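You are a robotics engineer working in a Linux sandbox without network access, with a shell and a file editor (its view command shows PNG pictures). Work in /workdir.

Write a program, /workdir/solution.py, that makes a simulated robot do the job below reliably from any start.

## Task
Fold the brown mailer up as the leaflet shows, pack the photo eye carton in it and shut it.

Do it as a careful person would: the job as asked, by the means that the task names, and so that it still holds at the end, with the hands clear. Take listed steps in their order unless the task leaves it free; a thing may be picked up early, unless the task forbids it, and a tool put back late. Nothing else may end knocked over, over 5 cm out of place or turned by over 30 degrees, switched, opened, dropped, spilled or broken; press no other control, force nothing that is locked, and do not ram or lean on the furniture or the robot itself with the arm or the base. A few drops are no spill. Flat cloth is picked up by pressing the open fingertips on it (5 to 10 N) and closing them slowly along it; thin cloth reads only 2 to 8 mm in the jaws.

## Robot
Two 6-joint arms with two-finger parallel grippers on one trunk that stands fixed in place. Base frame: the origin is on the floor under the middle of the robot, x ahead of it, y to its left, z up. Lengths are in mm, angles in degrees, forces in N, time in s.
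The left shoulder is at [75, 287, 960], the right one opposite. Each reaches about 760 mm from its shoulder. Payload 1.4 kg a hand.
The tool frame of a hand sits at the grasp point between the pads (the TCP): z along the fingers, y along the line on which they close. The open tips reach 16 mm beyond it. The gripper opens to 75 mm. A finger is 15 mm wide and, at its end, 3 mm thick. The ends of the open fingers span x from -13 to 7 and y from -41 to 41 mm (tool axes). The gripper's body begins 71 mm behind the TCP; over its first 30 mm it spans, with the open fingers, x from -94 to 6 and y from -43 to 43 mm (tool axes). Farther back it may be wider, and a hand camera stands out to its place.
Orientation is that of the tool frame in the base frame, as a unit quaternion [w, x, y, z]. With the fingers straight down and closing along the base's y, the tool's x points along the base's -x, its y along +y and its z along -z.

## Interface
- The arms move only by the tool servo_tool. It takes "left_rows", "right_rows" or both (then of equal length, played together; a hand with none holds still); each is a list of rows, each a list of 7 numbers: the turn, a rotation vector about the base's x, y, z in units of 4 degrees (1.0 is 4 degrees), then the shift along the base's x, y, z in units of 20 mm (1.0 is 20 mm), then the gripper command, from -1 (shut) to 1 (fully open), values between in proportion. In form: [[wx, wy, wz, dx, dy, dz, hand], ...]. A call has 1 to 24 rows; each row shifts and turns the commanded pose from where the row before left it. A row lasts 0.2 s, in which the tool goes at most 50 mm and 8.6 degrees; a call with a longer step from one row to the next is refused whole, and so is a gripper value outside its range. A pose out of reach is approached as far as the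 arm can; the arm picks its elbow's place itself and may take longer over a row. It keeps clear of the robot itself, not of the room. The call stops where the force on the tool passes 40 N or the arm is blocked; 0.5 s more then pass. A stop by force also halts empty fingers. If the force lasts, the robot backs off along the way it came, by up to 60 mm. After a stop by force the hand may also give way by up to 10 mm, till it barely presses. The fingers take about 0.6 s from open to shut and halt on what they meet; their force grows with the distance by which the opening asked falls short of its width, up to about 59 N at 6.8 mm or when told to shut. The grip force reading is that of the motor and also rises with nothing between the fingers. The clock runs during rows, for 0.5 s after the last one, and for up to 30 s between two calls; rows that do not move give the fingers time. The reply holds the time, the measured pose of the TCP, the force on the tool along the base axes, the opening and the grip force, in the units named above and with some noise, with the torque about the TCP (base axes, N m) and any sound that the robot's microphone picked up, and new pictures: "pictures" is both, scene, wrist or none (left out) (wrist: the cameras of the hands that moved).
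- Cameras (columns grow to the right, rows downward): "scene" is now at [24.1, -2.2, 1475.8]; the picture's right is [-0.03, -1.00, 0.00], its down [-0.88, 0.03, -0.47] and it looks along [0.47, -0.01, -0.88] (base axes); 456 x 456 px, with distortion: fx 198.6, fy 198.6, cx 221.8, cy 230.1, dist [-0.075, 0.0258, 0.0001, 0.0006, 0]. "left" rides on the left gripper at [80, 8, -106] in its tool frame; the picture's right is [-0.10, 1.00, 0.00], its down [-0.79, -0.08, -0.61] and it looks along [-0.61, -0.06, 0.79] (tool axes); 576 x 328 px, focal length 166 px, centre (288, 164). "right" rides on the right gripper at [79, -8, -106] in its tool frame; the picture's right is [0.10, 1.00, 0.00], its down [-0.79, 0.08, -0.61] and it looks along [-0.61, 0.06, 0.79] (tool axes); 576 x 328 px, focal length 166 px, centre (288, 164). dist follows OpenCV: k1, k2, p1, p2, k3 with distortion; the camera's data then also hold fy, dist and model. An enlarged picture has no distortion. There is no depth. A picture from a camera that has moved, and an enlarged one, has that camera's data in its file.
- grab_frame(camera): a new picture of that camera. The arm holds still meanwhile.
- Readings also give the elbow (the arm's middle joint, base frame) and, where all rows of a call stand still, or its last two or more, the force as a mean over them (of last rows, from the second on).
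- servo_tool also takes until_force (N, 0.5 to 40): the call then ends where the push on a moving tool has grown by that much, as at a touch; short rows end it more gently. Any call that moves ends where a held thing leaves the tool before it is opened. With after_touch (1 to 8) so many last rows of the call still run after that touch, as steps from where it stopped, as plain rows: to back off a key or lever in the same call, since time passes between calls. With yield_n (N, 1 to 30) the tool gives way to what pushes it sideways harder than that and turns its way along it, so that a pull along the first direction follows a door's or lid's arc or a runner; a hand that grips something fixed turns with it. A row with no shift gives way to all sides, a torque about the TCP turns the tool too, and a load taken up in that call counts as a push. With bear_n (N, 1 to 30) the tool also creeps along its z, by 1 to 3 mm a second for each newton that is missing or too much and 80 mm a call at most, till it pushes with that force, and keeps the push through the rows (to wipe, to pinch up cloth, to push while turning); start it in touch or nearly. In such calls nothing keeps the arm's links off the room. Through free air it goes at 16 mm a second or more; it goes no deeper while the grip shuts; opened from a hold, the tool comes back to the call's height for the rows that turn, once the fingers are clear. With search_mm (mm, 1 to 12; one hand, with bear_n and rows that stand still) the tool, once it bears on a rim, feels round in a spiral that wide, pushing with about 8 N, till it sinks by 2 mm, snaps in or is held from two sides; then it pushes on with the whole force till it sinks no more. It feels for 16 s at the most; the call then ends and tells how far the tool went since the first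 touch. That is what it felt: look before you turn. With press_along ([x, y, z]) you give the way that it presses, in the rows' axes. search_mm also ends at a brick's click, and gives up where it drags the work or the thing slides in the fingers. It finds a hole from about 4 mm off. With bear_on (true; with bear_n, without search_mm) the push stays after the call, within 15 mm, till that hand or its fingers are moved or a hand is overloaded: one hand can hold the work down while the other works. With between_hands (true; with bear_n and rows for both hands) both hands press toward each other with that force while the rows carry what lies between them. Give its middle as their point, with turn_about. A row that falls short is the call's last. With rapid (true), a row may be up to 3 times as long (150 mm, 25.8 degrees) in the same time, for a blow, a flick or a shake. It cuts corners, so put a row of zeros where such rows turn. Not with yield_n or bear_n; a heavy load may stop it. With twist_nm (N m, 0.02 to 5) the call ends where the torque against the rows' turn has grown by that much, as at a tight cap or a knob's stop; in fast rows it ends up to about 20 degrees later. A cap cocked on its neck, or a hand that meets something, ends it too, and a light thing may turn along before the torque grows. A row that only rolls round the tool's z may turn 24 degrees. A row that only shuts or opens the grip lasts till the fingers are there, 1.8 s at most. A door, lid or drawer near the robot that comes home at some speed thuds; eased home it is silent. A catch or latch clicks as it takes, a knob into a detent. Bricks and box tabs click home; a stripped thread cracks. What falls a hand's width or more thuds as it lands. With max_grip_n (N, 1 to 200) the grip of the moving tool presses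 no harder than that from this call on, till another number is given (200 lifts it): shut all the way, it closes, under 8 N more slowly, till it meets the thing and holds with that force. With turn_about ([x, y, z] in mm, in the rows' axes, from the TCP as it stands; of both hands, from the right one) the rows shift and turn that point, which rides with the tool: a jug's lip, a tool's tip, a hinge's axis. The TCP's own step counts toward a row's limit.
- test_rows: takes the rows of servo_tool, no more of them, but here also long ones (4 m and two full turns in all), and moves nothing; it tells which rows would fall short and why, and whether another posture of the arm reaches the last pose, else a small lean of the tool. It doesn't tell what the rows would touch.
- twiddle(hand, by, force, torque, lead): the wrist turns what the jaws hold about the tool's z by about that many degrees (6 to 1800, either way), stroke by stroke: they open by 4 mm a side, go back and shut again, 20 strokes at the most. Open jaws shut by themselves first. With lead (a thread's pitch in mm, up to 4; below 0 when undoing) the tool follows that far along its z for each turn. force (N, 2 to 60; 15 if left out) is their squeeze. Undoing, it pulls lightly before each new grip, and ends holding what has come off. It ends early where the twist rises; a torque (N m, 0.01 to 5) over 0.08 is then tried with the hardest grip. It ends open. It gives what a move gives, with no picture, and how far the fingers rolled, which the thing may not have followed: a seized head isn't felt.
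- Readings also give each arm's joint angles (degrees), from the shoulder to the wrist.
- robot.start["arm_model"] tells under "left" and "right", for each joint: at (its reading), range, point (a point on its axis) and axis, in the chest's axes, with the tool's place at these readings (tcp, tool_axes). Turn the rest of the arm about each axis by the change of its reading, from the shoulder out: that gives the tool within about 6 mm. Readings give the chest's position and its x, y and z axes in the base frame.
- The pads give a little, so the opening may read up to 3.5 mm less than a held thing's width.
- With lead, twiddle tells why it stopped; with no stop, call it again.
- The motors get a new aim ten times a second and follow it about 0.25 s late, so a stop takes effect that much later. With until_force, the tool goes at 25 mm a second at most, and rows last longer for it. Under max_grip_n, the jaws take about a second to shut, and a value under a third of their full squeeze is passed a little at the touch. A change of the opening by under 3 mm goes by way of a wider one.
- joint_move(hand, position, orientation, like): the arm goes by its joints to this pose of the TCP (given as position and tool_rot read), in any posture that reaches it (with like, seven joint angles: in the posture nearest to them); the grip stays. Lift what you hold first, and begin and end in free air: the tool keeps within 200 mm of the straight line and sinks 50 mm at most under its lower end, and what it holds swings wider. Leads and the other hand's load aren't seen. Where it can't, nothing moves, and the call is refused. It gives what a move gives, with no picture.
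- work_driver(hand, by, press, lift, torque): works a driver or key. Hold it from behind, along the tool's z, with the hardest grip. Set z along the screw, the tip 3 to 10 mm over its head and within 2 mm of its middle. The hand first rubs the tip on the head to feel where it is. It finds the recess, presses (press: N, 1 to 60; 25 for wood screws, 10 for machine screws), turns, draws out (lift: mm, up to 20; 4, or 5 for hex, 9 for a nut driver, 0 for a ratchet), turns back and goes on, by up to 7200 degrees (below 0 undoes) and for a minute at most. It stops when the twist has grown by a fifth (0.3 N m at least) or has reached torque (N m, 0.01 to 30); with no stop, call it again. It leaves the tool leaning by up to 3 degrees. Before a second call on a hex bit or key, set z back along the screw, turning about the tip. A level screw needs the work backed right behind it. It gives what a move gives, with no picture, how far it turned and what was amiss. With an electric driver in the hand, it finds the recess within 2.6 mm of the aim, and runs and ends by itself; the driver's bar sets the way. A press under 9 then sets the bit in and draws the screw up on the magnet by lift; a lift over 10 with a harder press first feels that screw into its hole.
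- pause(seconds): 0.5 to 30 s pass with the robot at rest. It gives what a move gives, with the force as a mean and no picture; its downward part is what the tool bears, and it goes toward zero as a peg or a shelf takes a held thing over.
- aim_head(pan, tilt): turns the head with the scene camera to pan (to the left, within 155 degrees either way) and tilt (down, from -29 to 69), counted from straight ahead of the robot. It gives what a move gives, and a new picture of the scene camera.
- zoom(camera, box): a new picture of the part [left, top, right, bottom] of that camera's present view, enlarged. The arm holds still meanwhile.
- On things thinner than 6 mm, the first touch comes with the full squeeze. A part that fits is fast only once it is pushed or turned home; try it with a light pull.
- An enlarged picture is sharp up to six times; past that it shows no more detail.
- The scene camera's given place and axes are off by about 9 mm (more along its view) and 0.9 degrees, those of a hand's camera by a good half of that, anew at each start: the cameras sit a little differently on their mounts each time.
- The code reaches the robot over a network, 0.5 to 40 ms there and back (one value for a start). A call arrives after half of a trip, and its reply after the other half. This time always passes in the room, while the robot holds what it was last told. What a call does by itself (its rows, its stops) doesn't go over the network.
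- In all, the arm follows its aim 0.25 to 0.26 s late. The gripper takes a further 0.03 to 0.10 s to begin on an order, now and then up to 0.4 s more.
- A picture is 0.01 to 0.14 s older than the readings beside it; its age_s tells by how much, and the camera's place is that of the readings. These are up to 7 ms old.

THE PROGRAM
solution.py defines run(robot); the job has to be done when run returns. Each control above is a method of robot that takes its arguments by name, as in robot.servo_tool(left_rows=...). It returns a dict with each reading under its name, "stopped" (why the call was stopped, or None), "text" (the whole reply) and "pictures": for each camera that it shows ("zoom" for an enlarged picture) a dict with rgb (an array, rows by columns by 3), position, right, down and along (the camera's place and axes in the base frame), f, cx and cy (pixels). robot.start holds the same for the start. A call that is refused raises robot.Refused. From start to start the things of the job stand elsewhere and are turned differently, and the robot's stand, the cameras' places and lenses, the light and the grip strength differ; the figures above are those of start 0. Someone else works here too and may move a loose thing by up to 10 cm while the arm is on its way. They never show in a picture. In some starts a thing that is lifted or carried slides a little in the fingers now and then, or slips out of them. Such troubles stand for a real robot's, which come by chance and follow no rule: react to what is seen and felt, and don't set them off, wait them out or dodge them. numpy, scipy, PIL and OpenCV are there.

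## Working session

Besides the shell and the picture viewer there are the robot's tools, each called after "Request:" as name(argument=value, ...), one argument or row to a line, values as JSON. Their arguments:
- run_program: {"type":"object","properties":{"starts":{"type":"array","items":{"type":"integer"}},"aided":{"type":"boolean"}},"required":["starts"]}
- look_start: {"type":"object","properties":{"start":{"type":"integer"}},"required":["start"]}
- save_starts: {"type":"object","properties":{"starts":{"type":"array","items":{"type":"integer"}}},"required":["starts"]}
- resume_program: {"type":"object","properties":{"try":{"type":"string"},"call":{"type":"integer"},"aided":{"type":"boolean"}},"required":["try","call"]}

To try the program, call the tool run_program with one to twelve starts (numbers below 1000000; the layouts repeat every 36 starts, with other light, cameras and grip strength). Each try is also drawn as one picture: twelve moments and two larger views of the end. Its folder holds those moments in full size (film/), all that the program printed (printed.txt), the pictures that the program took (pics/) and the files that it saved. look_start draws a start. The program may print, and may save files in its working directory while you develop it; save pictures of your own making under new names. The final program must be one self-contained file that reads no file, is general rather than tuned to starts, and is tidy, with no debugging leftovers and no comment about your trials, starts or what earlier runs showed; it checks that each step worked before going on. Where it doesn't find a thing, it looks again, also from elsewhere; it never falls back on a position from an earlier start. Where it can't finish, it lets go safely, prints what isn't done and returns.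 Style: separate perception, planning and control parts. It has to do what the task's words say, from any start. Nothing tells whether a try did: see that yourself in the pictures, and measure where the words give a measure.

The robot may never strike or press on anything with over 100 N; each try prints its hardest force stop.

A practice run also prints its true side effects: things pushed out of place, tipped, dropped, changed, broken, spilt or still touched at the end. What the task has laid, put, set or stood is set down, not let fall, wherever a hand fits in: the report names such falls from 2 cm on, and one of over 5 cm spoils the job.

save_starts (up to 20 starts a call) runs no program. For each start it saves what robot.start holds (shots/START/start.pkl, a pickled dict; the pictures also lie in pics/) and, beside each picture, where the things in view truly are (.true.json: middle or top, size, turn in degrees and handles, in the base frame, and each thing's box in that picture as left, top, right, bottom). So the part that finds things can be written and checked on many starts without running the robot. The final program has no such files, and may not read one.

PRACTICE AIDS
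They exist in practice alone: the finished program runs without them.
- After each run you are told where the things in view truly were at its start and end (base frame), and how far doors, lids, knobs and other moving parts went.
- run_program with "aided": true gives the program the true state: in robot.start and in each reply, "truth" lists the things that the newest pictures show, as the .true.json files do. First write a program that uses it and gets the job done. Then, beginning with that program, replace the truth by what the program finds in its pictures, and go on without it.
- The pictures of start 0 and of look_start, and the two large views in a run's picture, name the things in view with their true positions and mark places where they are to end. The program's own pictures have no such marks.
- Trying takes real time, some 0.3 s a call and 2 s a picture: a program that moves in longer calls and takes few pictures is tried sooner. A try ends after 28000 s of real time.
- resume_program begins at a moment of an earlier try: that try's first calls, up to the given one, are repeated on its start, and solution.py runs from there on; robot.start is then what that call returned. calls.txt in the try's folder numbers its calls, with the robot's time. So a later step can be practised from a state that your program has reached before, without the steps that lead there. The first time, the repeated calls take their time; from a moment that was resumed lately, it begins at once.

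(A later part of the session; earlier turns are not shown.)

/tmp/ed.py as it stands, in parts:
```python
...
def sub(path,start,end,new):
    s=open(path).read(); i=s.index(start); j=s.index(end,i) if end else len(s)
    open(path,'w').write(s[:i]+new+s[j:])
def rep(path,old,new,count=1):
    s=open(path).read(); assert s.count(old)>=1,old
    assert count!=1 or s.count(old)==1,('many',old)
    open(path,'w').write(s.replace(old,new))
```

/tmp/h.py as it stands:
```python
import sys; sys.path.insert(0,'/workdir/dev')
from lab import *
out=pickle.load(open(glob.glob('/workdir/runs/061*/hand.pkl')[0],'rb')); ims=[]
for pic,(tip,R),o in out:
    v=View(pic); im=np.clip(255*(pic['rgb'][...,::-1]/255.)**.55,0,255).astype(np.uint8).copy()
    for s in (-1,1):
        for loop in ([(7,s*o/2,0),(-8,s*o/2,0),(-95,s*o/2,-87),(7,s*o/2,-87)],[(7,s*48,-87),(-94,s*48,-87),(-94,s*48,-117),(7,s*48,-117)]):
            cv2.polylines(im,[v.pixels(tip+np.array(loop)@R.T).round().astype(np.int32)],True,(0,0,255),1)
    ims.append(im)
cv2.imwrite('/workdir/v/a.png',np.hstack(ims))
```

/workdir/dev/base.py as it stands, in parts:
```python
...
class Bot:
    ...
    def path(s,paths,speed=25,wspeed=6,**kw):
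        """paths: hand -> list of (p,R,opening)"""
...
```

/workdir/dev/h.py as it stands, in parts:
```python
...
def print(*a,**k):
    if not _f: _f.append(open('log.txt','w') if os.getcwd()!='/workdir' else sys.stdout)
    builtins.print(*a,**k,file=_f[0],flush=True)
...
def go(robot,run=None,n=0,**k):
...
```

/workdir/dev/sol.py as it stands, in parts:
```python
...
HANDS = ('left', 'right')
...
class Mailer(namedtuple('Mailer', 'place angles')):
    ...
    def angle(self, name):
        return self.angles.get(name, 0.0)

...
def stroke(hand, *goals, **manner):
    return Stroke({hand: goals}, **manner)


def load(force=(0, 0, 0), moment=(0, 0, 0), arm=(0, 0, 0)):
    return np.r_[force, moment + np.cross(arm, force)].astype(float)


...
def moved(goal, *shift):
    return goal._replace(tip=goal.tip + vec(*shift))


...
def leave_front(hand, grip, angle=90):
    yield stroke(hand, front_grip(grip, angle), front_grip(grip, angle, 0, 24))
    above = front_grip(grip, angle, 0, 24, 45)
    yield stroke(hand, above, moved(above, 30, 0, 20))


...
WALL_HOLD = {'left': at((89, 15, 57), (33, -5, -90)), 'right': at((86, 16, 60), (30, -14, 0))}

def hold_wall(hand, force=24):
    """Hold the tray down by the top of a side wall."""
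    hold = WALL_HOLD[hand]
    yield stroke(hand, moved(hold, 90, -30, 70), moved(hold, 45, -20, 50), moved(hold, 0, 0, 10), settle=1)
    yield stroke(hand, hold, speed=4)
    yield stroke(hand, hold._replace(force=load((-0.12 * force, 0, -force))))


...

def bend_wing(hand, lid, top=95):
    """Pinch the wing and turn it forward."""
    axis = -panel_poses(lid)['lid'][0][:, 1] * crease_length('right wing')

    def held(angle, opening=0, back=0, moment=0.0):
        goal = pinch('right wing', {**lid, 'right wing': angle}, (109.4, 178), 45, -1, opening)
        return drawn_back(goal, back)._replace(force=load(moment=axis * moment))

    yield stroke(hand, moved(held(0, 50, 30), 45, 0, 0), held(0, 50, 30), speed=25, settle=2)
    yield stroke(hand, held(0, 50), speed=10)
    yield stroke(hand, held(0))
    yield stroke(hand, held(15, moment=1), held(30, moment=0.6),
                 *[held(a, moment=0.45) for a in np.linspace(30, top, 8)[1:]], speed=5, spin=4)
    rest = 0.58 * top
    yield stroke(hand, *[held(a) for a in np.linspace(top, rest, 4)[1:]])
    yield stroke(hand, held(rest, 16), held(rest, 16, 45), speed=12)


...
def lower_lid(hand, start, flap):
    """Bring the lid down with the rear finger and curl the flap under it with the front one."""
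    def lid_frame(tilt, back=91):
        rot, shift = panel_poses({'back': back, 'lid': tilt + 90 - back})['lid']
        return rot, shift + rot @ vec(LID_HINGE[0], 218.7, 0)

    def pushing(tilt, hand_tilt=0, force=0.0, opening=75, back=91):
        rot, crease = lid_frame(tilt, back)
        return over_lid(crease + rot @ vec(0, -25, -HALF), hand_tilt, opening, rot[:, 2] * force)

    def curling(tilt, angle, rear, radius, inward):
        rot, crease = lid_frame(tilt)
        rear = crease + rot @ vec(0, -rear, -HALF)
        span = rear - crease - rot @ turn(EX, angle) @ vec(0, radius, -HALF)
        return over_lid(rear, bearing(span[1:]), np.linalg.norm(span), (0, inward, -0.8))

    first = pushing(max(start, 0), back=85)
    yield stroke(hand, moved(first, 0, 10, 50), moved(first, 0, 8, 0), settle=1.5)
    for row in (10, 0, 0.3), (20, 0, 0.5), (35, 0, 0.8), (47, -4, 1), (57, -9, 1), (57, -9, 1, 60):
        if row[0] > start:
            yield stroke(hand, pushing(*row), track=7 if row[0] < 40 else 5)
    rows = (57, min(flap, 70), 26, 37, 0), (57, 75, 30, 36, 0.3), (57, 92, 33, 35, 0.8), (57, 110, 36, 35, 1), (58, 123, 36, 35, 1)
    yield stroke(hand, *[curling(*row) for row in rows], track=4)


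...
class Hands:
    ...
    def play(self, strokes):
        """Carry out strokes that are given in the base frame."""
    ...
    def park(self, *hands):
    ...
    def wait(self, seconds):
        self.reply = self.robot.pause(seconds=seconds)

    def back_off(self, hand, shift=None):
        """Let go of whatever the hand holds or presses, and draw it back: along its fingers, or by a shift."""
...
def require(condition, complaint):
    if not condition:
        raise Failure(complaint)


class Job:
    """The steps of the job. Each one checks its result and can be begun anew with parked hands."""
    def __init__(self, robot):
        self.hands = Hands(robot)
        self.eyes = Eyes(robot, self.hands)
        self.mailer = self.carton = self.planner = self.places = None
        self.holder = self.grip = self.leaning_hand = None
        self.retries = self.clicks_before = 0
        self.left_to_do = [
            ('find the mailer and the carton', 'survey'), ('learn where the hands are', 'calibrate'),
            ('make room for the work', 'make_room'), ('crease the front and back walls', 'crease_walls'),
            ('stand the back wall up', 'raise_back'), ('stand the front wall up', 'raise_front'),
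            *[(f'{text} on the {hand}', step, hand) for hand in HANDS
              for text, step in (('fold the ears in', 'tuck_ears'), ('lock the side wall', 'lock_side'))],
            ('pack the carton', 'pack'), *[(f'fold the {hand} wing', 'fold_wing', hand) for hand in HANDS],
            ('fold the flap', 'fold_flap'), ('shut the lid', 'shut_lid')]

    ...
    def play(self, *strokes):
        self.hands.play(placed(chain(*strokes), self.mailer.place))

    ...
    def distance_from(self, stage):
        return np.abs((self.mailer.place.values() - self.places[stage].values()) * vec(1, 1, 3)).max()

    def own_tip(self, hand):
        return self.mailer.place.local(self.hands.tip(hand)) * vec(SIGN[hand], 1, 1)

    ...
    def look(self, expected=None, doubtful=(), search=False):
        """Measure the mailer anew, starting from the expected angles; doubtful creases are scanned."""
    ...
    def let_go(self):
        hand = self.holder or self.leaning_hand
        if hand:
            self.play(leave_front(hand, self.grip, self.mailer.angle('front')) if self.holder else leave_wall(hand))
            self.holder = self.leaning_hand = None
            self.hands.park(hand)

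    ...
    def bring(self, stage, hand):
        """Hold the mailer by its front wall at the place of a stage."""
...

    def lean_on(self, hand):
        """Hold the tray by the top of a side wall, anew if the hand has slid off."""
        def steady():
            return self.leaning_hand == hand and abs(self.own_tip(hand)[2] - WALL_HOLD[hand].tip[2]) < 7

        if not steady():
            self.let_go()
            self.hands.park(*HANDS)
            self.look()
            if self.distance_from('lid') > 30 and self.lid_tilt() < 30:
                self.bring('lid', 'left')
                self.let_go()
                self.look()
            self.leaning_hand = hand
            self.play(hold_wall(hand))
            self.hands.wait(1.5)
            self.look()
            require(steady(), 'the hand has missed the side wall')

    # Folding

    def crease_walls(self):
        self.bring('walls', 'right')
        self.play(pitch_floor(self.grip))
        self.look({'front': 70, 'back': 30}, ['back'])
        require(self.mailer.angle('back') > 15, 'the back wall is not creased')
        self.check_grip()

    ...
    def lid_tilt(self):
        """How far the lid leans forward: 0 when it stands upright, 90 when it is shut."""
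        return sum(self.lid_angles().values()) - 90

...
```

```bash
cd /workdir; cat sum.sh; ls runs | tail -15; cat dev/h.py | head -120
```

```text
#!/bin/bash
# sum.sh RUN [context]: troubles of a batch
for d in $(ls -dv /workdir/runs/$1_start*); do echo "--- $(basename $d)"; grep -B${2:-1} -E "Trouble|GAVE UP|Traceback|Error| ! [^h]" $d/log.txt | grep -v "^--" | cut -c1-${W:-150}; grep -E "^DONE" $d/log.txt | cut -c1-4 | tr '\n' ' '; tail -2 $d/log.txt | tr '\n' ' '| cut -c1-170; echo; done
136_start55
136_start56
136_start57
136_start58
136_start82
137_start111
137_start59
137_start61
137_start78
137_start85
137_start87
137_start92
137_start93
137_start94
137_start96
"""dev harness: logs estimates against the truth, saves looks and states"""
import sys,pickle,glob,os,time,builtins,traceback
sys.path.insert(0,'/workdir/dev')
import sol
from sol import *
np.set_printoptions(precision=1,suppress=True,linewidth=220)
_f=[]
def print(*a,**k):
    if not _f: _f.append(open('log.txt','w') if os.getcwd()!='/workdir' else sys.stdout)
    builtins.print(*a,**k,file=_f[0],flush=True)
sol.print=print
TN={'left outer wall':'left outer','left wall top':'left top','left inner wall':'left inner','right outer wall':'right outer','right wall top':'right top','right inner wall':'right inner','front wall':'front','back wall':'back','lid':'lid','tuck flap':'flap','left lid wing':'left wing','right lid wing':'right wing','left front ear':'left front ear','right front ear':'right front ear','left back ear':'left back ear','right back ear':'right back ear'}
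AB=dict(zip(TN.values(),'Lo Lt Li Ro Rt Ri F B lid flap Lw Rw LF RF LB RB'.split()))
def truth(r): return {t['name']:t for t in r.get('truth',[])}
def tangles(r):
    T=truth(r); return {a:T['brown mailer '+k]['now'] for k,a in TN.items() if 'brown mailer '+k in T}
def tplace(r):
    T=truth(r); m=T.get('brown mailer')
    if m is None: return None
    A=[(0,0)];B=[m['centre'][:2]]
    for k,v in(('left outer wall',(-93,0)),('right outer wall',(93,0)),('front wall',(0,-56.5)),('back wall',(0,56.5))):
        t=T.get('brown mailer '+k)
        if t: A.append(v);B.append(t['pivot'][:2])
    A=np.array(A,float);B=np.array(B,float); a=A-A.mean(0);b=B-B.mean(0)
    y=np.radians(m['yaw']); s=(a[:,0]*b[:,1]-a[:,1]*b[:,0]).sum()+4000*np.sin(y); c=(a*b).sum()+4000*np.cos(y)
    yaw=np.degrees(np.arctan2(s,c)); return Place(*(B.mean(0)-turn(EZ,yaw)[:2,:2]@A.mean(0)),yaw)
def extra(r): return [l for l in r['text'].split('\n') if not l.startswith(('left_','right_','chest','head','time','left joints','right joints','stops so far'))]
class S: zoom=None; job=None; gauge=None; n=0; last=None; view=None; share=[]; t0=time.time(); verbose=(); peek=(); step=''; stop=None; keep=True; angles={}
class Rob:
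    def __init__(s,robot): s._r=robot; s.start=robot.start; s.Refused=robot.Refused
    def __getattr__(s,k):
        f=getattr(s._r,k)
        def g(**a):
            r=f(**a); S.n+=1; S.last=r; S.angles.update(tangles(r))
            if k=='servo_tool':
                e=extra(r)
                for h in HANDS:
                    push=np.linalg.norm(r[h+'_ft_force']); key=S.step+':'+h[0]
                    if push>32: S.force[key]=max(S.force.get(key,0),round(push))
                if (r['stopped'] or e) and 'left the tool' not in (r['stopped'] or ''): print(f'   #{S.n} !',*[x[:110] for x in e or [r['stopped']]])
            return r
        return g
def gauged(P):
    if P is None or S.gauge is None: return P
    a,b=S.gauge; return Place(*b.world(a.local(P.origin))[:2],P.yaw-a.yaw+b.yaw)
_blank=Job.find_blank
def find_blank(s):
    r=_blank(s)
    if r and tplace(S.last): S.gauge=(tplace(S.last),s.mailer.place)
    return r
Job.find_blank=find_blank
_fit=sol.measure_mailer
def fit(view,*a):
    r=_fit(view,*a); S.share.append(r[1])
    if len(S.share)==1: S.view=view; S.zoom0=S.zoom
    return r
sol.measure_mailer=fit
_scene=Eyes.scene
def scene(s,*a,**k):
    v=_scene(s,*a,**k); S.zoom=S.last; return v
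Eyes.scene=scene
_look=Job.look
def look(s,expected=None,doubtful=(),search=False,**k):
    S.share=[]; start=s.mailer
    try: _look(s,expected,doubtful,search,**k)
    finally:
        P=gauged(tplace(S.last)); A=tangles(S.last); m=s.mailer; t=''
        if P: t=f'err{P.local(m.place.origin)[:2]}{wrap(m.place.yaw-P.yaw):.1f} mv{start.place.local(P.origin)[:2].round()}{wrap(P.yaw-start.place.yaw):.0f} '
        names=[n for n in NAMES[1:] if n in doubtful or n in (expected or ()) and not n.endswith(('top','inner')) or (n in A and abs(A[n]-m.angle(n))>(14 if 'ear' in n or n.endswith(('top','inner')) else 6))]
        t+=' '.join(f"{AB[n]}{m.angle(n):.0f}/{A[n]:.0f}" if n in A else f"{AB[n]}{m.angle(n):.0f}/?" for n in names)
        print(f'#{S.n} look',sys._getframe(1).f_code.co_name,' '.join(f'{x:.2f}' for x in S.share),t)
        if S.keep and S.view is not None:
            v=S.view; pic=S.zoom0['pictures']['zoom']
            pickle.dump(dict(n=S.n,pic={**pic,'rgb':cv2.imencode('.png',pic['rgb'])[1]},position=v.position,rot=v.rot,hidden=np.packbits(v.hidden),start=(start.place.values(),start.angles),expected=expected,doubtful=doubtful,search=search,true=(P and P.values(),A),est=(m.place.values(),m.angles),step=S.step,who=sys._getframe(1).f_code.co_name),open('looks.pkl','ab'))
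Job.look=look
def peek(tag=''):
    j=S.job; r=S.last
    try: j.eyes.scene(j.mailer.bent({'back':60}).points(),10)
    except Exception as e: print('peek failed',e)
    A=tangles(S.last); P=gauged(tplace(S.last)); M=j.mailer.place; T=truth(S.last)
    w=[T['brown mailer '+k]['centre'] for k in ('tuck flap','lid','right lid wing','left lid wing') if 'brown mailer '+k in T]
    if 'back' not in A and w and P: c=tplace(S.last).local(w[0]); A['back']=bearing((c[1]-56.5,c[2]-1.5))
    return ' '.join(f'{AB[k]}={v:.0f}' for k,v in A.items() if abs(v)>1.5 and (not S.only or AB[k] in S.only))+(f' dM{M.local(P.origin)[:2]}{wrap(P.yaw-M.yaw):.0f}' if P else '')
S.only=(); S.fine=False
_play=Hands.play
def play(s,strokes):
    if S.fine and S.step in S.peek: strokes=[it._replace(paths={h:[g]}) for it in strokes for h,gs in it.paths.items() for g in gs]
    for it in strokes:
        _play(s,[it])
        if S.step in S.verbose or S.step in S.peek:
            h=next(iter(it.paths)); M=S.job.mailer.place; p,R=s.pose(h); g=s.goal[h]; f=vec(SIGN[h],1,1); n=S.n
            print(f' #{n}',h[0],M.local(p)*f,'e',(p-g.tip)@M.rot*f,f'{np.linalg.norm(to_rotvec(R@g.rot.T)):.0f}d o{s.opening(h):.1f} g{s.reply[h+"_grasp_force"]:.0f} f{np.linalg.norm(s.reply[h+"_ft_force"]):.0f}',peek() if S.step in S.peek and not it.settle else '')
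Hands.play=play
_send=Hands.send
def send(s,steps):
    try: _send(s,steps)
    except Failure:
        if S.job.mailer:
            M=S.job.mailer.place
            for h in HANDS: f=vec(SIGN[h],1,1); print('   stop',h[0],M.local(s.tip(h))*f,'F',np.array(s.reply[h+'_ft_force'])@M.rot*f,'q',s.joints(h).round(),'in',sys._getframe(1).f_code.co_name)
        raise
Hands.send=send
_track=Hands.track
def track(s,hand,goals,step,*a):
    _track(s,hand,goals,step,*a); S.terr.append(np.linalg.norm(s.tip(hand)-s.goal[hand].tip))
S.terr=[]; S.force={}
Hands.track=track
def save(j):
    r=j.hands.robot; j.hands.robot=j.eyes.robot=None
    try: pickle.dump((j,S.gauge,S.angles),open(f'state{S.n}.pkl','wb'))
    finally: j.hands.robot=j.eyes.robot=r
_attempt=Job.attempt
class Halt(Exception): pass
def attempt(s,text,step,*a,**k):
    S.step=step+''.join('_'+x[0] for x in a)
    if S.step==S.stop: raise Halt
    save(s); print(f'== #{S.n} {S.step} t{time.time()-S.t0:.0f}')
    if S.tries: k['tries']=S.tries
    return _attempt(s,text,step,*a,**k)
S.tries=None
```

```bash
cd /workdir; cat src/g_ctl.py
```

```text
# ----------------------------------------------------------------------------------- control

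class Hands:
    """Moves the fingertips along true paths in spite of soft, sticky joints."""

    def __init__(self, robot):
        self.robot, self.reply, self.clicks, self.adrift = robot, robot.start, 0, set()
        self.arms, self.command, self.goal, self.bias = {}, {}, {}, {}
        for hand in HANDS:
            points = robot.start['arm_model'][hand]['point']
            self.arms[hand] = Arm(hand, vec(*points[0][:2], points[1][2]) + robot.start['chest position'])
            self.restart(hand, self.opening(hand))

    def restart(self, hand, opening):
        """Take the present pose as the command, as the robot does at the start and after a stop."""
        self.command[hand] = *self.read_pose(hand), opening
        self.goal[hand] = Goal(*self.pose(hand), opening, NO_FORCE)
        self.bias[hand] = np.zeros(6)

    def read_pose(self, hand):
        w, x, y, z = self.reply[hand + '_tool_rot']
        rot = Rotation.from_quat([x, y, z, w]).as_matrix()
        return self.reply[hand + '_position'] + rot @ TIP, rot

    def joints(self, hand):
        """The joint readings, refined by the finer reading of the tip's place."""
        arm, q = self.arms[hand], np.delete(self.reply[hand + '_joint angles'], 2)
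        levers = np.radians(arm.levers(q))
        return q + levers @ np.linalg.solve(levers.T @ levers + 4 * np.eye(3), self.read_pose(hand)[0] - arm.forward(q)[0])

    def lead(self, hand):
        return self.arms[hand].inverse(*self.command[hand][:2])[0] - self.joints(hand)

    def pose(self, hand):
        return self.arms[hand].true_pose(self.joints(hand), self.lead(hand))

    def tip(self, hand):
        return self.pose(hand)[0]

    def opening(self, hand):
        return self.reply[hand + '_opening']

    def send(self, steps):
        """Play lists of (joint command, opening), one list for each hand and all of one length."""
        aims = [{hand: (*self.arms[hand].forward(np.clip(q, Arm.LOW + 0.5, Arm.HIGH - 0.5)), opening)
                 for hand, (q, opening) in zip(steps, step)} for step in zip(*steps.values())]
        while aims:
            aims = self.subdivide(aims)
            batch, aims = aims[:24], aims[24:]
            last, rows = dict(self.command), {hand + '_rows': [] for hand in batch[0]}
            for aim in batch:
                for hand in batch[0]:
                    rows[hand + '_rows'].append(self.row(last[hand], aim.get(hand, last[hand])))
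                last.update(aim)
            self.reply = self.robot.servo_tool(**rows, pictures='none')
            self.command = last
            self.clicks += self.reply['text'].count('click')
            slip = re.search(r'row (\d+).*left the tool', self.reply['stopped'] or '')
            self.adrift.update(HANDS if self.reply['stopped'] or 'would meet' in self.reply['text'] else ())
            if slip:
                # The stop has dropped both commands, so take them up again where they were.
                done = int(slip.group(1)) - 1
                aims = [{**last, **batch[done]}] + batch[done + 1:] + aims
                self.command = {hand: (*self.read_pose(hand), aims[0][hand][2]) for hand in HANDS}
            elif self.reply['stopped'] or 'would meet' in self.reply['text']:
                for hand in HANDS:
                    self.restart(hand, self.command[hand][2])
                raise Failure(self.reply['stopped']) if self.reply['stopped'] else TooNear('an arm came too near to the robot')

    def subdivide(self, aims):
        """The same way in steps that are short enough for a row."""
        last, way = dict(self.command), []
        for aim in aims:
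            count = max(self.pieces(last[hand], end, 44.01, 8.01) for hand, end in aim.items())
            for s in np.arange(1, count + 1) / count:
                way.append({hand: (last[hand][0] + (tip - last[hand][0]) * s, blend(last[hand][1], rot, s),
                                   last[hand][2] + (opening - last[hand][2]) * s)
                            for hand, (tip, rot, opening) in aim.items()})
            last.update(aim)
        return way

    @staticmethod
    def pieces(start, end, length, angle):
        return int(np.ceil(max(np.linalg.norm(end[0] - start[0]) / length,
                               np.linalg.norm(to_rotvec(end[1] @ start[1].T)) / angle, 1)))

    @staticmethod
    def row(start, end):
        shift = end[0] - end[1] @ TIP - start[0] + start[1] @ TIP
        return [*map(float, to_rotvec(end[1] @ start[1].T) / 4), *map(float, shift / 20),
                float(np.clip(end[2] / 37.5 - 1, -1, 1))]

    def follow(self, paths, speed=20, spin=6, bias=0.0):
        """Run through lists of goals; the command leads each joint by its friction and its load."""
        steps = {hand: [] for hand in paths}
        last = {hand: self.arms[hand].readings(*self.pose(hand))[0] for hand in paths}
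        for index in range(max(map(len, paths.values()))):
            ends = {hand: path[min(index, len(path) - 1)] for hand, path in paths.items()}
            count = max(max(self.pieces(self.goal[hand], end, speed, spin),
                            int(np.linalg.norm((end.force - self.goal[hand].force)[:3]) / 4))
                        for hand, end in ends.items())
            for hand, end in ends.items():
                arm = self.arms[hand]
                end = end._replace(force=arm.bearable(arm.readings(end.tip, end.rot)[0], end.force))
                for share in np.arange(1, count + 1) / count:
                    goal = partway(self.goal[hand], end, share)
                    q, _ = arm.readings(goal.tip, goal.rot)
                    lead = (arm.friction(q, goal.force) + Arm.PLAY) * np.tanh((q - last[hand]) / 0.12)
                    steps[hand].append((q + lead + arm.give(q, goal.force) + bias, goal.opening))
                    last[hand] = q
                self.goal[hand], self.bias[hand] = end, bias + np.zeros(6)
        self.send(steps)

    def track(self, hand, goals, step, reach=28):
        """Go through goals in short steps, leading the command by what the card has held back so far."""
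        arm = self.arms[hand]
        for end in goals:
            start = self.goal[hand]
            count = max(self.pieces(start, end, step, step), int(abs(end.opening - start.opening) / 6))
            for share in np.arange(1, count + 1) / count:
                goal = partway(start, end, share)
                self.follow({hand: [goal]}, bias=self.bias[hand])
                q = arm.readings(goal.tip, goal.rot)[0]
                bias = self.bias[hand] + 0.7 * (q - arm.readings(*self.pose(hand))[0])
                self.bias[hand] = bias * min(1, reach / np.linalg.norm(np.radians(bias) @ arm.levers(q)),
                                             0.25 * reach / np.abs(bias).max())
                if np.linalg.norm(self.tip(hand) - goal.tip) > reach:
                    raise Failure('the card does not give way')

    def anchor(self, hand):
        """Take the tip's present place as its goal; gives the pose that it truly has."""
        tip, rot = self.pose(hand)
        self.goal[hand], self.bias[hand] = self.goal[hand]._replace(tip=tip), np.zeros(6)
        return self.goal[hand]._replace(rot=rot)

    def settle(self, hand, tolerance, tries=4):
        """In free air, work off the error that the joints' friction has left."""
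        arm, goal = self.arms[hand], self.goal[hand]
        for _ in range(tries):
            tip, rot = self.pose(hand)
            if np.linalg.norm(goal.tip - tip) < tolerance:
                break
            q = self.joints(hand)
            missing = arm.readings(goal.tip, goal.rot)[0] - arm.readings(tip, rot)[0]
            lead, way, friction = self.lead(hand), np.sign(missing), arm.friction(q)
            start = np.where(lead * way > 0.6 * friction, np.minimum(lead * way, 1.5 * friction), 0.85 * friction)
            self.send({hand: [(q + np.where(np.abs(missing) > 0.08, missing + way * start, 0.5 * lead), goal.opening)]})

    def play(self, strokes):
        """Carry out strokes that are given in the base frame."""
        for item in strokes:
            hand, goals = next(iter(item.paths.items()))
            if item.track:
                self.track(hand, goals, item.track)
            else:
                self.follow(item.paths, item.speed, item.spin)
            if item.settle:
                self.settle(hand, item.settle)

    def hover(self, paths, *heights):
        self.follow({hand: [raised(goals[0], height)._replace(force=NO_FORCE) for height in heights]
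                     for hand, goals in paths.items()}, speed=35, spin=8)

    def drag(self, paths):
        """Press down at the start of each path, slide along it, make up for the lag and lift off."""
        self.follow({hand: [goals[0]._replace(force=share * goals[0].force * np.r_[EZ, 0, 0, 0]) for share in (0, 1)]
                     for hand, goals in paths.items()}, speed=8)
        self.follow(paths, speed=8, spin=3)
        for _ in range(2):
            self.follow({hand: [moved(self.goal[hand], *(goals[-1].tip - self.tip(hand)) * LEVEL)]
                         for hand, goals in paths.items()}, speed=5)
        rests = {hand: self.anchor(hand)._replace(force=NO_FORCE) for hand in paths}
        self.follow({hand: [rest, raised(rest, 15), raised(rest, 80)] for hand, rest in rests.items()})

    def park(self, *hands):
        paths = {hand: [PARK[hand]] for hand in hands if np.linalg.norm(self.goal[hand].tip - PARK[hand].tip) > 1}
        if paths:
            self.follow(paths, speed=35, spin=8)
        for hand in sorted(self.adrift.intersection(hands)):
            # A stop leaves the robot's command uncertain; a move to an absolute pose sets it again.
            tip, rot, _ = self.command[hand]
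            self.reply = self.robot.joint_move(hand=hand, position=list(map(float, tip - rot @ TIP)),
                                               orientation=list(map(float, np.roll(Rotation.from_matrix(rot).as_quat(), 1))),
                                               like=list(map(float, self.reply[hand + '_joint angles'])))
            self.adrift.remove(hand)

    def wait(self, seconds):
        self.reply = self.robot.pause(seconds=seconds)

    def back_off(self, hand, shift=None):
        """Let go of whatever the hand holds or presses, and draw it back: along its fingers, or by a shift."""
        now = Goal(*self.pose(hand), self.command[hand][2], NO_FORCE)
        if np.linalg.norm(now.tip - PARK[hand].tip) > 30:
            loose = now._replace(opening=min(self.opening(hand) + 14, 75) if self.opening(hand) > 1 else 0)
            away = drawn_back(loose, np.clip((TABLE + 100 - now.tip[2]) / max(-now.rot[2, 2], 0.5), 35, 110))
            self.follow({hand: [now, loose, loose, moved(loose, *shift) if shift else away]}, speed=12)


class Eyes:
    """Takes the pictures, and corrects the poses that their cameras report."""

    def __init__(self, robot, hands):
        self.robot, self.hands = robot, hands
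        self.whole, self.correction = View(robot.start['pictures']['scene']), np.zeros(6)

    def aim(self, pan, tilt):
        self.whole = View(self.robot.aim_head(pan=pan, tilt=tilt)['pictures']['scene'])

    def learn(self, change):
        self.correction = self.correction + (change.reshape(2, 3) @ self.whole.rot).ravel()

    def scene(self, points, margin):
        """An enlarged picture of the scene camera that holds these points."""
        pixels, size = self.whole.pixels(points), vec(*self.whole.light.shape[::-1])
        margin *= self.whole.focal[0] / self.whole.depth(points.mean(0))
        half = min(np.ptp(pixels, axis=0).max() / 2 + margin, size.min() / 2)
        middle = np.clip((pixels.min(0) + pixels.max(0)) / 2, half, size - half)
        box = [int(v) for v in (*(middle - half), *(middle + half))]
        view = View(self.robot.zoom(camera='scene', box=box)['pictures']['zoom'])
        view.nudge((self.correction.reshape(2, 3) @ self.whole.rot.T).ravel())
        for hand, arm in self.hands.arms.items():
            centres, radii = arm.spheres(self.hands.joints(hand) + arm.errors[:6])
            view.hide(centres[:14] + arm.errors[12:15], radii[:14])
        return view

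    def wrist(self, hand):
        """A picture of the hand's camera, and the camera's nominal pose on the tool."""
        view, hands = View(self.robot.grab_frame(camera=hand)['pictures'][hand]), self.hands
        tip, rot = hands.read_pose(hand)
        mount = (view.position - tip) @ rot, rot.T @ view.rot
        view.position, view.rot = hands.arms[hand].camera_pose(hands.joints(hand), hands.lead(hand), mount)
        return view, mount
```

```bash
cd /workdir; grep -n -A60 "== .* fold_wing_l" runs/137_start92/log.txt | cut -c1-170 | head -70; sed -n 120,200p dev/h.py; cat stub_batch.py; cat build.py
```

```text
84:== #413 fold_wing_l t1063
85-#414 look lean_on 0.94 err[-1.3  0.9]0.0 mv[ 1. -1.]0 
86-#424 look lean_on 0.92 err[-1.5  0.9]0.1 mv[ 2. -1.]-0 
87-#425 look fold_wing 0.91 err[-1.6  0.9]0.1 mv[ 2. -1.]-0 Lw-0/?
88-#436 look fold_wing 0.90 err[-1.6  1.1]0.1 mv[ 6. -3.]1 lid-1/-0 Lw48/?
89-#440 look lean_on 0.91 err[-1.4  1. ]-0.1 mv[ 5. -2.]-0 
90-#449 look lean_on 0.87 err[-1.6  1.3]-0.2 mv[ 1. -1.]0 
91-#461 look fold_wing -0.21 -0.02 0.75 err[-1.1  0.4]-0.2 mv[ 29. -13.]3 lid1/1 Lw44/?
92-#465 look lean_on 0.73 err[-1.1  0.7]-0.2 mv[17. -3.]-0 
93-#466 look pinch_front 0.74 err[-1.2  0.9]-0.1 mv[ 1. -1.]0 
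94-#481 look pinch_front 0.60 0.59 0.61 0.62 0.59 err[-1.4  1.5]0.2 mv[ 1. -4.]0 F89/90
95-#484 look bring 0.84 err[-1.2  1. ]-0.1 mv[-1. -3.]0 F90/90
96-#488 look lean_on 0.93 err[-1.2  0.8]-0.2 mv[ 1. -1.]0 
97-#495 look lean_on 0.91 err[-1.4  0.8]-0.0 mv[ 1. -1.]0 
98-#507 look fold_wing -0.16 -0.16 0.70 err[-1.4  0.8]-0.1 mv[30. -9.]1 lid1/2 Lw45/?
99-#511 look lean_on 0.75 err[-1.4  1.1]-0.1 mv[19. -3.]0 
100-#512 look pinch_front 0.75 err[-1.4  0.9]-0.2 mv[ 1. -1.]0 
101-#526 look pinch_front 0.60 0.60 0.60 0.61 0.62 err[-1.8  0.8]-0.1 mv[ 2. -2.]1 F90/90
102-#529 look bring 0.87 err[-1.3  0.8]-0.1 mv[-2. -2.]0 F90/90
103-#533 look lean_on 0.92 err[-1.1  0.8]-0.1 mv[ 1. -1.]0 
104-#542 look lean_on 0.91 err[-1.3  0.8]-0.2 mv[ 1. -1.]0 
105-#554 look fold_wing -0.50 -0.47 0.70 err[-1.5  0.8]-0.2 mv[ 46. -12.]0 lid0/0 Lw46/?
106-#558 look lean_on 0.78 err[-1.7  0.8]-0.2 mv[20. -3.]-0 
107-#559 look pinch_front 0.76 err[-1.5  0.9]-0.2 mv[ 2. -1.]0 
108-#567 look pinch_front 0.66 err[-1.5  0.7]0.1 mv[ 1. -2.]0 F90/90
109-#570 look bring 0.85 err[-1.4  1.2]0.0 mv[-4. -3.]1 F90/90
110-#574 look lean_on 0.93 err[-1.5  1.4]0.1 mv[ 1. -1.]-0 
111-#584 look lean_on 0.91 err[-1.3  1.2]-0.1 mv[ 1. -1.]0 
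112-Trouble in the step "fold the left wing": the wing sticks out.
113-#588 look attempt 0.92 err[-1.4  1. ]-0.2 mv[ 3. -1.]-0 
114-#589 look lean_on 0.93 err[-1.4  0.9]-0.2 mv[ 1. -1.]0 
115-#599 look lean_on 0.90 err[-1.6  1. ]-0.2 mv[ 2. -1.]0 
116-#600 look fold_wing 0.89 err[-1.6  1. ]-0.3 mv[ 2. -1.]0 Lw46/?
117-#614 look fold_wing -0.49 -0.47 0.73 err[-1.4  0.6]-0.2 mv[ 46. -13.]1 lid-0/0 Lw45/?
118-#618 look lean_on 0.78 err[-1.6  0.9]0.1 mv[19. -3.]-0 
119-#619 look pinch_front 0.74 err[-1.5  0.9]0.1 mv[ 2. -1.]-0 
120-#628 look pinch_front 0.60 0.65 0.68 err[-1.4  0.9]-0.1 mv[ 1. -3.]1 F90/90
121-#631 look bring 0.89 err[-1.3  1.1]0.2 mv[-4. -4.]0 F90/90
122-#635 look lean_on 0.94 err[-1.4  1.1]0.2 mv[ 1. -1.]-0 
123-#645 look lean_on 0.91 err[-1.4  0.9]0.1 mv[ 1. -1.]-0 
124-#657 look fold_wing -0.53 -0.54 0.71 err[-1.6  0.3]-0.1 mv[ 46. -10.]-1 lid0/0 Lw45/?
125-#661 look lean_on 0.77 err[-1.4  1.1]-0.2 mv[20. -5.]1 
126-#662 look pinch_front 0.74 err[-1.2  1.2]-0.1 mv[ 1. -1.]0 
127-#670 look pinch_front 0.61 err[-1.3  1. ]-0.2 mv[ 2. -3.]1 F90/90
128-#673 look bring 0.87 err[-1.3  1.1]0.0 mv[-4. -2.]0 F90/91
129-#677 look lean_on 0.93 err[-1.1  1.1]-0.0 mv[ 1. -1.]0 
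130-#687 look lean_on 0.91 err[-1.4  1.1]-0.2 mv[ 1. -1.]0 
131-#700 look fold_wing -0.52 -0.47 0.73 err[-1.5  0.8]-0.1 mv[ 45. -12.]-0 lid0/1 Lw45/?
132-#704 look lean_on 0.78 err[-1.6  0.8]-0.2 mv[23. -3.]1 
133-#705 look pinch_front 0.76 err[-1.4  0.8]-0.2 mv[ 2. -1.]0 
134-#714 look pinch_front 0.66 err[-1.3  0.9]-0.2 mv[ 2. -3.]0 F90/90
135-#717 look bring 0.88 err[-1.3  1. ]-0.2 mv[-3. -3.]0 F90/90
136-#721 look lean_on 0.92 err[-1.4  1.2]-0.2 mv[ 1. -1.]0 
137-#731 look lean_on 0.91 err[-1.4  1.1]-0.2 mv[ 1. -1.]0 
138-#745 look fold_wing -0.56 -0.48 0.71 err[-1.3  0.9]-0.2 mv[ 48. -11.]-0 lid-0/0 Lw45/?
139-#749 look lean_on 0.75 err[-1.4  0.9]-0.3 mv[18. -3.]1 
140-#750 look pinch_front 0.75 err[-1.3  0.9]-0.3 mv[ 1. -1.]0 
141-#761 look pinch_front 0.60 0.63 0.61 0.68 err[-1.1  1. ]0.2 mv[ 1. -2.]0 F87/90
142-#764 look bring 0.88 err[-1.6  1.2]-0.0 mv[-3. -4.]1 F90/90
143-#768 look lean_on 0.92 err[-1.6  1.3]0.1 mv[ 2. -1.]-0 
144-#778 look lean_on 0.89 err[-1.8  1.2]-0.1 mv[ 2. -1.]0 
S.tries=None
Job.attempt=attempt
_places=Planner.places
def places(s,start,cartons):
    r=_places(s,start,cartons); print('places',f'd{s.edge.offset:.0f}',len(cartons),*[f'{n[:2]}({p.origin[0]:.0f},{p.origin[1]:.0f},{p.yaw:.0f})' for n,p in r[0].items()],f'{r[1]:.1f}'); return r
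Planner.places=places
_carton=sol.find_carton
def carton(view,mask,floor=0.0,last=None):
    c,miss=_carton(view,mask,floor,last); T=truth(S.last).get('photo eye carton')
    if mask is not view.green:
        t=''
        if c and T:
            P=gauged(Place(*T['centre'][:2],T['yaw'])); t=f"err{P.local(c.place.origin)[:2]}{wrap(c.place.yaw-P.yaw,180):.0f} z{T['centre'][2]-730:.0f} tilt{T['tilt']}"
        print(f'#{S.n} carton',sys._getframe(1).f_code.co_name,c and c.place.values().round(),c and c.size[2],f'{miss:.1f}',t)
    return c,miss
sol.find_carton=carton
_transfer=Planner.transfer
def transfer(s,c,m):
    r=_transfer(s,c,m); print('transfer',f'{r[2]:.1f} back',-r[1].rot[:,2]@m.place.rot,'x',r[1].rot[:,0]@m.place.rot); return r
Planner.transfer=transfer
def go(robot,run=None,n=0,**k):
    for a,b in k.items(): setattr(S,a,b)
    rob=Rob(robot); S.n=n; S.last=robot.start
    if run:
        j,S.gauge,S.angles=pickle.load(open(glob.glob(f'/workdir/runs/{run}/state{n}.pkl')[0],'rb')); j.hands.robot=j.eyes.robot=rob
        j.hands.__dict__.setdefault('adrift',set())
        if j.planner: j.planner.stages=Planner(j.planner.arms,None,None,None).stages
    else: j=Job(rob)
    S.job=j
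    if 'prep' in k: k['prep'](j)
    try:
        j.work(); print('DONE',' '.join(f'{AB[k]}={v:.0f}' for k,v in S.angles.items()))
    except Halt: save(j); print(f'== #{S.n} halted')
    except Failure as f: save(j); print('GAVE UP',f,' '.join(f'{AB[k]}={v:.0f}' for k,v in S.angles.items()))
    except Exception: print(traceback.format_exc()[-900:])
    print('track',np.array(S.terr).round().max(initial=0),*[f'{k}{v}' for k,v in S.force.items()])
    print(f'calls {S.n} real {time.time()-S.t0:.0f}s cpu {time.process_time():.0f}s sim {j.hands.reply["time"]:.0f}s')
def pick(robot,*cands,**common):
    def gap(c):
        j=pickle.load(open(glob.glob(f'/workdir/runs/{c[0]}/state{c[1]}.pkl')[0],'rb'))[0]
        return abs(j.hands.reply['time']-robot.start['time'])+sum(np.abs(np.array(j.hands.reply[h+'_position'])-robot.start[h+'_position']).sum() for h in HANDS)
    c=min(cands,key=gap); go(robot,c[0],c[1],**{**common,**c[2]})
def load_job(robot,run,n,**k):
    for a,b in k.items(): setattr(S,a,b)
    rob=Rob(robot); S.n=n; S.last=robot.start
    j,S.gauge,S.angles=pickle.load(open(f'/workdir/runs/{run}/state{n}.pkl','rb')); j.hands.robot=j.eyes.robot=rob
    j.hands.__dict__.setdefault('adrift',set()); j.planner.stages=Planner(j.planner.arms,None,None,None).stages; S.job=j; S.step='x'; return j
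import sys; sys.path.insert(0,'/workdir/dev')
from h import *
def run(robot):
    go(robot,tries=4,verbose=('raise_front','lock_side_l','lock_side_r','fold_wing_l','fold_wing_r'))
import glob,sys
src=''.join(open(f).read() for f in sorted(glob.glob('/workdir/src/[a-z]_*.py')))
open('/workdir/dev/sol.py','w').write(src)
if len(sys.argv)>1: open('/workdir/solution.py','w').write(src)
print(len(src.split('\n')),'lines')
```

```bash
cd /workdir; cat dev/ed.py; grep -n "TIP =" src/*.py; sed -n 1,60p src/b_card.py; cat solution.py
```

```text
import re
def sub(path,start,end,new):
    s=open(path).read(); i=s.index(start); j=s.index(end,i) if end else len(s)
    open(path,'w').write(s[:i]+new+s[j:])
def rep(path,old,new,count=1):
    s=open(path).read(); assert s.count(old)>=1,old
    assert count!=1 or s.count(old)==1,('many',old)
    open(path,'w').write(s.replace(old,new))
src/c_arm.py:6:TIP = vec(0, 0, 16)


# ---------------------------------------------------------------------------- model: the card
# The mailer's frame lies under the middle of its floor: x to its right, y toward its lid.

HALF = 1.5
Panel = namedtuple('Panel', 'parent hinge outward outline')


def mirrored(outline):
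    return [(-x, y) for x, y in outline[::-1]]


def flipped(outline):
    return [(x, -y) for x, y in outline[::-1]]


def cut_pattern():
    """The panels of the flat blank, each with the crease that joins it to its parent."""
    def whole(half):
        return half + mirrored(half)

    def band(half):
        return half + flipped(half)

    panels = {
        'floor': Panel(None, (0, 0), (0, 1), whole([(93, -56.5), (93, 56.5)])),
        'front': Panel('floor', (0, -56.5), (0, -1), whole(
            [(0.01, -98.3), (5.5, -99.8), (9.5, -103.8), (11, -109.3), (90, -109.3), (90, -56.5)])),
        'back': Panel('floor', (0, 56.5), (0, 1), whole([(90, 56.5), (90, 109.4)])),
        'lid': Panel('back', (0, 109.4), (0, 1), whole([(82.4, 109.4), (82.4, 218.7)])),
        'flap': Panel('lid', (0, 218.7), (0, 1), whole(
            [(77.2, 218.7), (77.2, 243), (74.5, 254), (66.5, 262.2), (56, 265)]))}
    ear = [(90, 59.5), (138.3, 59.5), (142.3, 63.5), (142.3, 91.3), (117, 105.3), (90, 107.3)]
    wing = [(82.4, 112.3), (89, 113.3), (96, 117.3), (104, 124), (112, 133.5), (119, 144.5),
            (125.8, 158), (125.8, 196.3), (82.4, 211.8)]
    outer = band([(93, -56.5), (99, -57.8), (146, -57.8)])
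    top = band([(146, -53.6), (153, -53.4)])
    inner = band([(153, -53.4), (204, -50.6), (204, -39.5), (206.7, -38), (206.7, -21), (204, -19.5)])
    for side in HANDS:
        for name, parent, x, outline in (
                ('front ear', 'front', 90, flipped(ear)), ('back ear', 'back', 90, ear),
                ('wing', 'lid', 82.4, wing), ('outer', 'floor', 93, outer),
                ('top', side + ' outer', 146, top), ('inner', side + ' top', 153, inner)):
            panels[f'{side} {name}'] = Panel(parent, (x * SIGN[side], 0), (SIGN[side], 0),
                                             outline if side == 'right' else mirrored(outline))
    return panels


PANELS = cut_pattern()
NAMES = list(PANELS)
SLOTS = [[(s * x, t * y) for x, y in ((84.5, 17.8), (89, 17.8), (89, 41.3), (84.5, 41.3))]
         for s in (1, -1) for t in (1, -1)]


def panel_poses(angles):
    """For each panel (rot, shift), which take its flat mid-plane points to the mailer's frame."""
    poses = {'floor': (np.eye(3), vec(0, 0, HALF))}
    for name in NAMES[1:]:
        panel = PANELS[name]
import sys; sys.path.insert(0,'/workdir/dev')
from h import *
import sol
def run(robot):
    m=truth(robot.start)['brown mailer']['centre']
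    k=int(m[0]+m[1])%6
    _low=sol.lower_lid
    def low(hand,start,flap):
        L=list(_low(hand,start,flap))
        if S.job.retries==0 and S.step=='shut_lid' and k<2:
            print('SABOTAGE',k)
            if k==0: L[-1]=L[-1]._replace(paths={hand:L[-1].paths[hand][:2]})
            else:
                yield from L[:5]
                raise Failure('sabotage')
        yield from L
    sol.lower_lid=low
    go(robot,tries=4,peek=('shut_lid',),fine=True,only=('lid','flap','B','F','Lw','Rw'))
```

```bash
cd /workdir; python3 - <<'E'
import sys; sys.path.insert(0,'dev')
from ed import *
e='src/e_strokes.py'
sub(e,'def hold_wall','def bend_wing','''def hold_wall(hand, shift=0, force=24):
    """Hold the tray down by the top of a side wall."""
    hold = moved(WALL_HOLD[hand], shift, 0, 0)
    yield stroke(hand, moved(hold, 90, -30, 70), moved(hold, 45, -20, 50), moved(hold, 0, 0, 10), settle=1)
    yield stroke(hand, hold, speed=4)
    yield stroke(hand, hold._replace(force=load((-0.12 * force, 0, -force))))


def leave_wall(hand, shift=0):
    hold = moved(WALL_HOLD[hand], shift, 0, 0)
    yield stroke(hand, hold, moved(hold, 0, 0, 13), speed=8)
    yield stroke(hand, moved(hold, 45, -20, 50), moved(hold, 90, -30, 70))


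''')
rep(e,"moved(first, 0, 10, 50), moved(first, 0, 8, 0), settle=1.5)","moved(first, 0, 19, 50), moved(first, 0, 17, 5), moved(first, 0, 8, 0), settle=1.5)")
h='src/h_job.py'
rep(h,"        self.retries = self.clicks_before = 0\n","        self.retries = self.clicks_before = 0\n        self.wall_shift = dict.fromkeys(HANDS, 0)\n")
rep(h,"""            self.play(leave_front(hand, self.grip, self.mailer.angle('front')) if self.holder else leave_wall(hand))
""","""            self.play(leave_front(hand, self.grip, self.mailer.angle('front')) if self.holder
                      else leave_wall(hand, self.wall_shift[hand]))
""")
sub(h,'    def lean_on','    # Folding','''    def rests_on_wall(self, hand):
        """Whether the hand leans on its side wall; one that has slid off is drawn back and aimed better next time."""
        x, _, z = self.own_tip(hand) - WALL_HOLD[hand].tip
        if self.leaning_hand == hand and abs(z) > 7:
            self.wall_shift[hand] = np.clip(self.wall_shift[hand] - 3.5 * np.sign(x - self.wall_shift[hand]), -7, 7)
            self.hands.back_off(hand)
            self.leaning_hand = None
        return self.leaning_hand == hand

    def lean_on(self, hand):
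        """Hold the tray by the top of a side wall."""
        if not self.rests_on_wall(hand):
            self.let_go()
            self.hands.park(*HANDS)
            self.look()
            if self.distance_from('lid') > 30 and self.lid_tilt() < 30:
                self.bring('lid', 'left')
                self.let_go()
                self.look()
            self.leaning_hand = hand
            self.play(hold_wall(hand, self.wall_shift[hand]))
            self.hands.wait(1.5)
            self.look()
            require(self.rests_on_wall(hand), 'the hand has missed the side wall')

''')
E
python3 build.py
cat > solution.py <<'E'
import sys; sys.path.insert(0,'/workdir/dev')
from h import *
import sol
def prep(j):
    j.wall_shift=dict.fromkeys(HANDS,0)
    _r=sol.Job.rests_on_wall
    def r(s,hand):
        print('  rests',hand,s.own_tip(hand),s.leaning_hand,s.wall_shift); return _r(s,hand)
    sol.Job.rests_on_wall=r
def run(robot):
    go(robot,'137_start92',413,tries=4,verbose=('fold_wing_l',),prep=prep)
E
sed -n 150,235p src/e_strokes.py | head -5; grep -n "def raise_side" -A42 src/e_strokes.py
```

```text
2436 lines

    yield from hold_down('left', *SCOOP_HOLD)
    yield stroke('right', under(0, -60, 75, gap=12), under(0, -10, 75, gap=12), speed=35, settle=1.5)
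    yield stroke('right', under(0, 18, 75, gap=10), under(0, 18, 75), speed=6)
    rise = [under(*row) for row in ((6, 18, 75, 1.3), (12, 18, 75, 2.5), (20, 19, 75, 3), (28, 20, 70, 3),
326:def raise_side(hand):
327-    def behind(angle, lean, y=8, radius=94):
328-        return at((93 + radius * cos(angle) + 5 * sin(angle), y, HALF + radius * sin(angle) - 5 * cos(angle)), lean)
329-
330-    under = 45, 10, -98
331-    yield stroke(hand, at((228, 8, 80), under), at((218, 8, 15), under), settle=2.5)
332-    yield stroke(hand, at((186, 8, 20), under), at((180, 8, 40), under), speed=10)
333-    yield stroke(hand, behind(38, under, radius=90), behind(55, (43, 8, -98)), behind(75, (35, 2, -96)),
334-                 behind(90, (22, -5, -95), 0), speed=10)
335-
336-
337-def by_finger(tip, lean, opening=75, finger=-1):
338-    """The goal at which one of the open fingers has its tip here."""
339-    goal = at(tip, lean, opening)
340-    return moved(goal, *(finger * goal.rot[:, 1] * opening / 2))
341-
342-
343-def stand_lid_up(hand):
344-    """One finger keeps the side wall up while the other pulls the lid forward, which lowers the back ear."""
345-    def way(*rows):
346-        return [by_finger((x, y, 95), lean, opening) for x, y, lean, opening in rows]
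347-
348-    yield stroke(hand, *way((97, 30, (26, 0, -90), 20), (98, 40, (32, 0, -60), 75), (100, 40, (36, 0, -30), 75),
349-                            (101, 36, (38, 0, -5), 75)), speed=15)
350-    yield stroke(hand, *way((101, -32, (38, 0, -5), 75)), speed=10)
351-    yield stroke(hand, *way((101, 18, (38, 0, -5), 75), (100, 15, (36, 0, -30), 75), (100, -15, (36, -5, -40), 75),
352-                            (98, -15, (30, -10, -75), 30), (97, -16, (22, -14, -92), 0)), speed=15)
353-
354-
355-def astride(x, z, opening, down=0.0, inward=0.0, tilt=0, y=-6):
356-    """The fingers on both sides of a side wall, the inner one at x."""
357-    return at((x + opening / 2, y, z), (tilt, -17, -90), opening, (-inward, 0, -down))
358-
359-
360-def bend_side_in(hand):
361-    """Push the inner wall over the ears, and get astride it."""
362-    def over(angle, lean):
363-        return at((93 - 36 * sin(angle) + 5 * cos(angle), -16, 54.5 + 36 * cos(angle) + 5 * sin(angle)), lean)
364-
365-    yield stroke(hand, over(25, (15, -15, -92)), over(50, (8, -17, -90)), over(70, (0, -17, -90)), speed=8)
366-    yield stroke(hand, astride(57, 68, 46, 2, 2, y=-12), astride(49, 58, 56, 2, y=-10), speed=6)
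367-
368-
```

Request:
resume_program(
  try="137_start92",
  call=413,
  aided=true,
)

```text
start 92: the program ran to its end; ended at 1028 s after 166 calls; force stops 1, the hardest at 40 N; side effects: none; picture: runs/138_start92/film.png
truly, at the start (base frame, mm): brown mailer middle [472.0, 156.0, 731.0], turned -45.0 degrees; photo eye carton middle [687.0, -112.0, 743.0], turned 79.0 degrees; brown mailer inside top [475.0, 159.0, 733.0], turned -45.0 degrees; brown mailer left inner wall middle [346.0, 283.0, 731.0], turned to 0.0 degrees (shut 90.0, open 0.0); brown mailer left wall top middle [367.0, 262.0, 731.0], turned to 0.0 degrees (shut 90.0, open 0.0); brown mailer left back ear middle [449.0, 295.0, 731.0], turned to 0.0 degrees (shut 90.0, open 0.0); brown mailer left outer wall middle [388.0, 241.0, 731.0], turned to -0.0 degrees (shut 90.0, open 0.0); brown mailer left lid wing middle [518.0, 344.0, 731.0], turned to 0.0 degrees (shut 90.0, open 0.0); brown mailer left front ear middle [334.0, 179.0, 731.0], turned to -0.0 degrees (shut 90.0, open 0.0); brown mailer back wall middle [531.0, 214.0, 731.0], turned to -0.0 degrees (shut 90.0, open 0.0); brown mailer lid middle [589.0, 272.0, 731.0], turned to -0.0 degrees (shut 90.0, open 0.0); brown mailer front wall middle [414.0, 97.0, 731.0], turned to 0.0 degrees (shut 90.0, open 0.0); brown mailer tuck flap middle [644.0, 327.0, 731.0], turned to -0.0 degrees (shut 90.0, open 0.0); brown mailer right back ear middle [611.0, 132.0, 731.0], turned to 0.0 degrees (shut 90.0, open 0.0); brown mailer right lid wing middle [661.0, 201.0, 731.0], turned to 0.0 degrees (shut 90.0, open 0.0); brown mailer right outer wall middle [557.0, 71.0, 731.0], turned to -0.0 degrees (shut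 90.0, open 0.0)
truly, at the end (base frame, mm): brown mailer middle [355.0, 150.0, 731.0], turned -88.0 degrees; photo eye carton middle [355.0, 133.0, 746.0], turned 91.0 degrees; brown mailer inside top [359.0, 150.0, 733.0], turned -88.0 degrees; brown mailer left wall top middle [351.0, 240.0, 785.0], turned to 83.0 degrees (shut 90.0, open 0.0); brown mailer left front ear middle [319.0, 238.0, 757.0], turned to 89.5 degrees (shut 90.0, open 0.0); brown mailer left outer wall middle [351.0, 243.0, 758.0], turned to 89.5 degrees (shut 90.0, open 0.0); brown mailer left inner wall middle [351.0, 236.0, 759.0], turned to 96.2 degrees (shut 90.0, open 0.0); brown mailer left lid wing middle [351.0, 232.0, 763.0], turned to 89.1 degrees (shut 90.0, open 0.0); brown mailer left back ear middle [382.0, 241.0, 756.0], turned to 89.5 degrees (shut 90.0, open 0.0); brown mailer front wall middle [298.0, 147.0, 758.0], turned to 88.9 degrees (shut 90.0, open 0.0); brown mailer tuck flap middle [301.0, 148.0, 757.0], turned to 88.7 degrees (shut 90.0, open 0.0); brown mailer lid middle [355.0, 150.0, 782.0], turned to 90.9 degrees (shut 90.0, open 0.0); brown mailer back wall middle [411.0, 152.0, 758.0], turned to 91.4 degrees (shut 90.0, open 0.0)
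truly, parts that move: brown mailer left inner wall turns from 90 (shut) to 0 (open) degrees: 0 at the start, 0 to 111.3 on the way, 96.2 at the end; brown mailer left wall top turns from 90 (shut) to 0 (open) degrees: 0 at the start, 0 to 98.8 on the way, 83 at the end; brown mailer left back ear turns from 90 (shut) to 0 (open) degrees: 0 at the start, -29.8 to 146.5 on the way, 89.5 at the end; brown mailer left outer wall turns from 90 (shut) to 0 (open) degrees: -0 at the start, -0.1 to 90.5 on the way, 89.5 at the end; brown mailer left lid wing turns from 90 (shut) to 0 (open) degrees: 0 at the start, -0.1 to 172 on the way, 89.1 at the end; brown mailer left front ear turns from 90 (shut) to 0 (open) degrees: -0 at the start, -30.1 to 155.9 on the way, 89.5 at the end; brown mailer back wall turns from 90 (shut) to 0 (open) degrees: -0 at the start, -0 to 150.6 on the way, 91.4 at the end; brown mailer lid turns from 90 (shut) to 0 (open) degrees: -0 at the start, -35.6 to 91 on the way, 90.9 at the end
```

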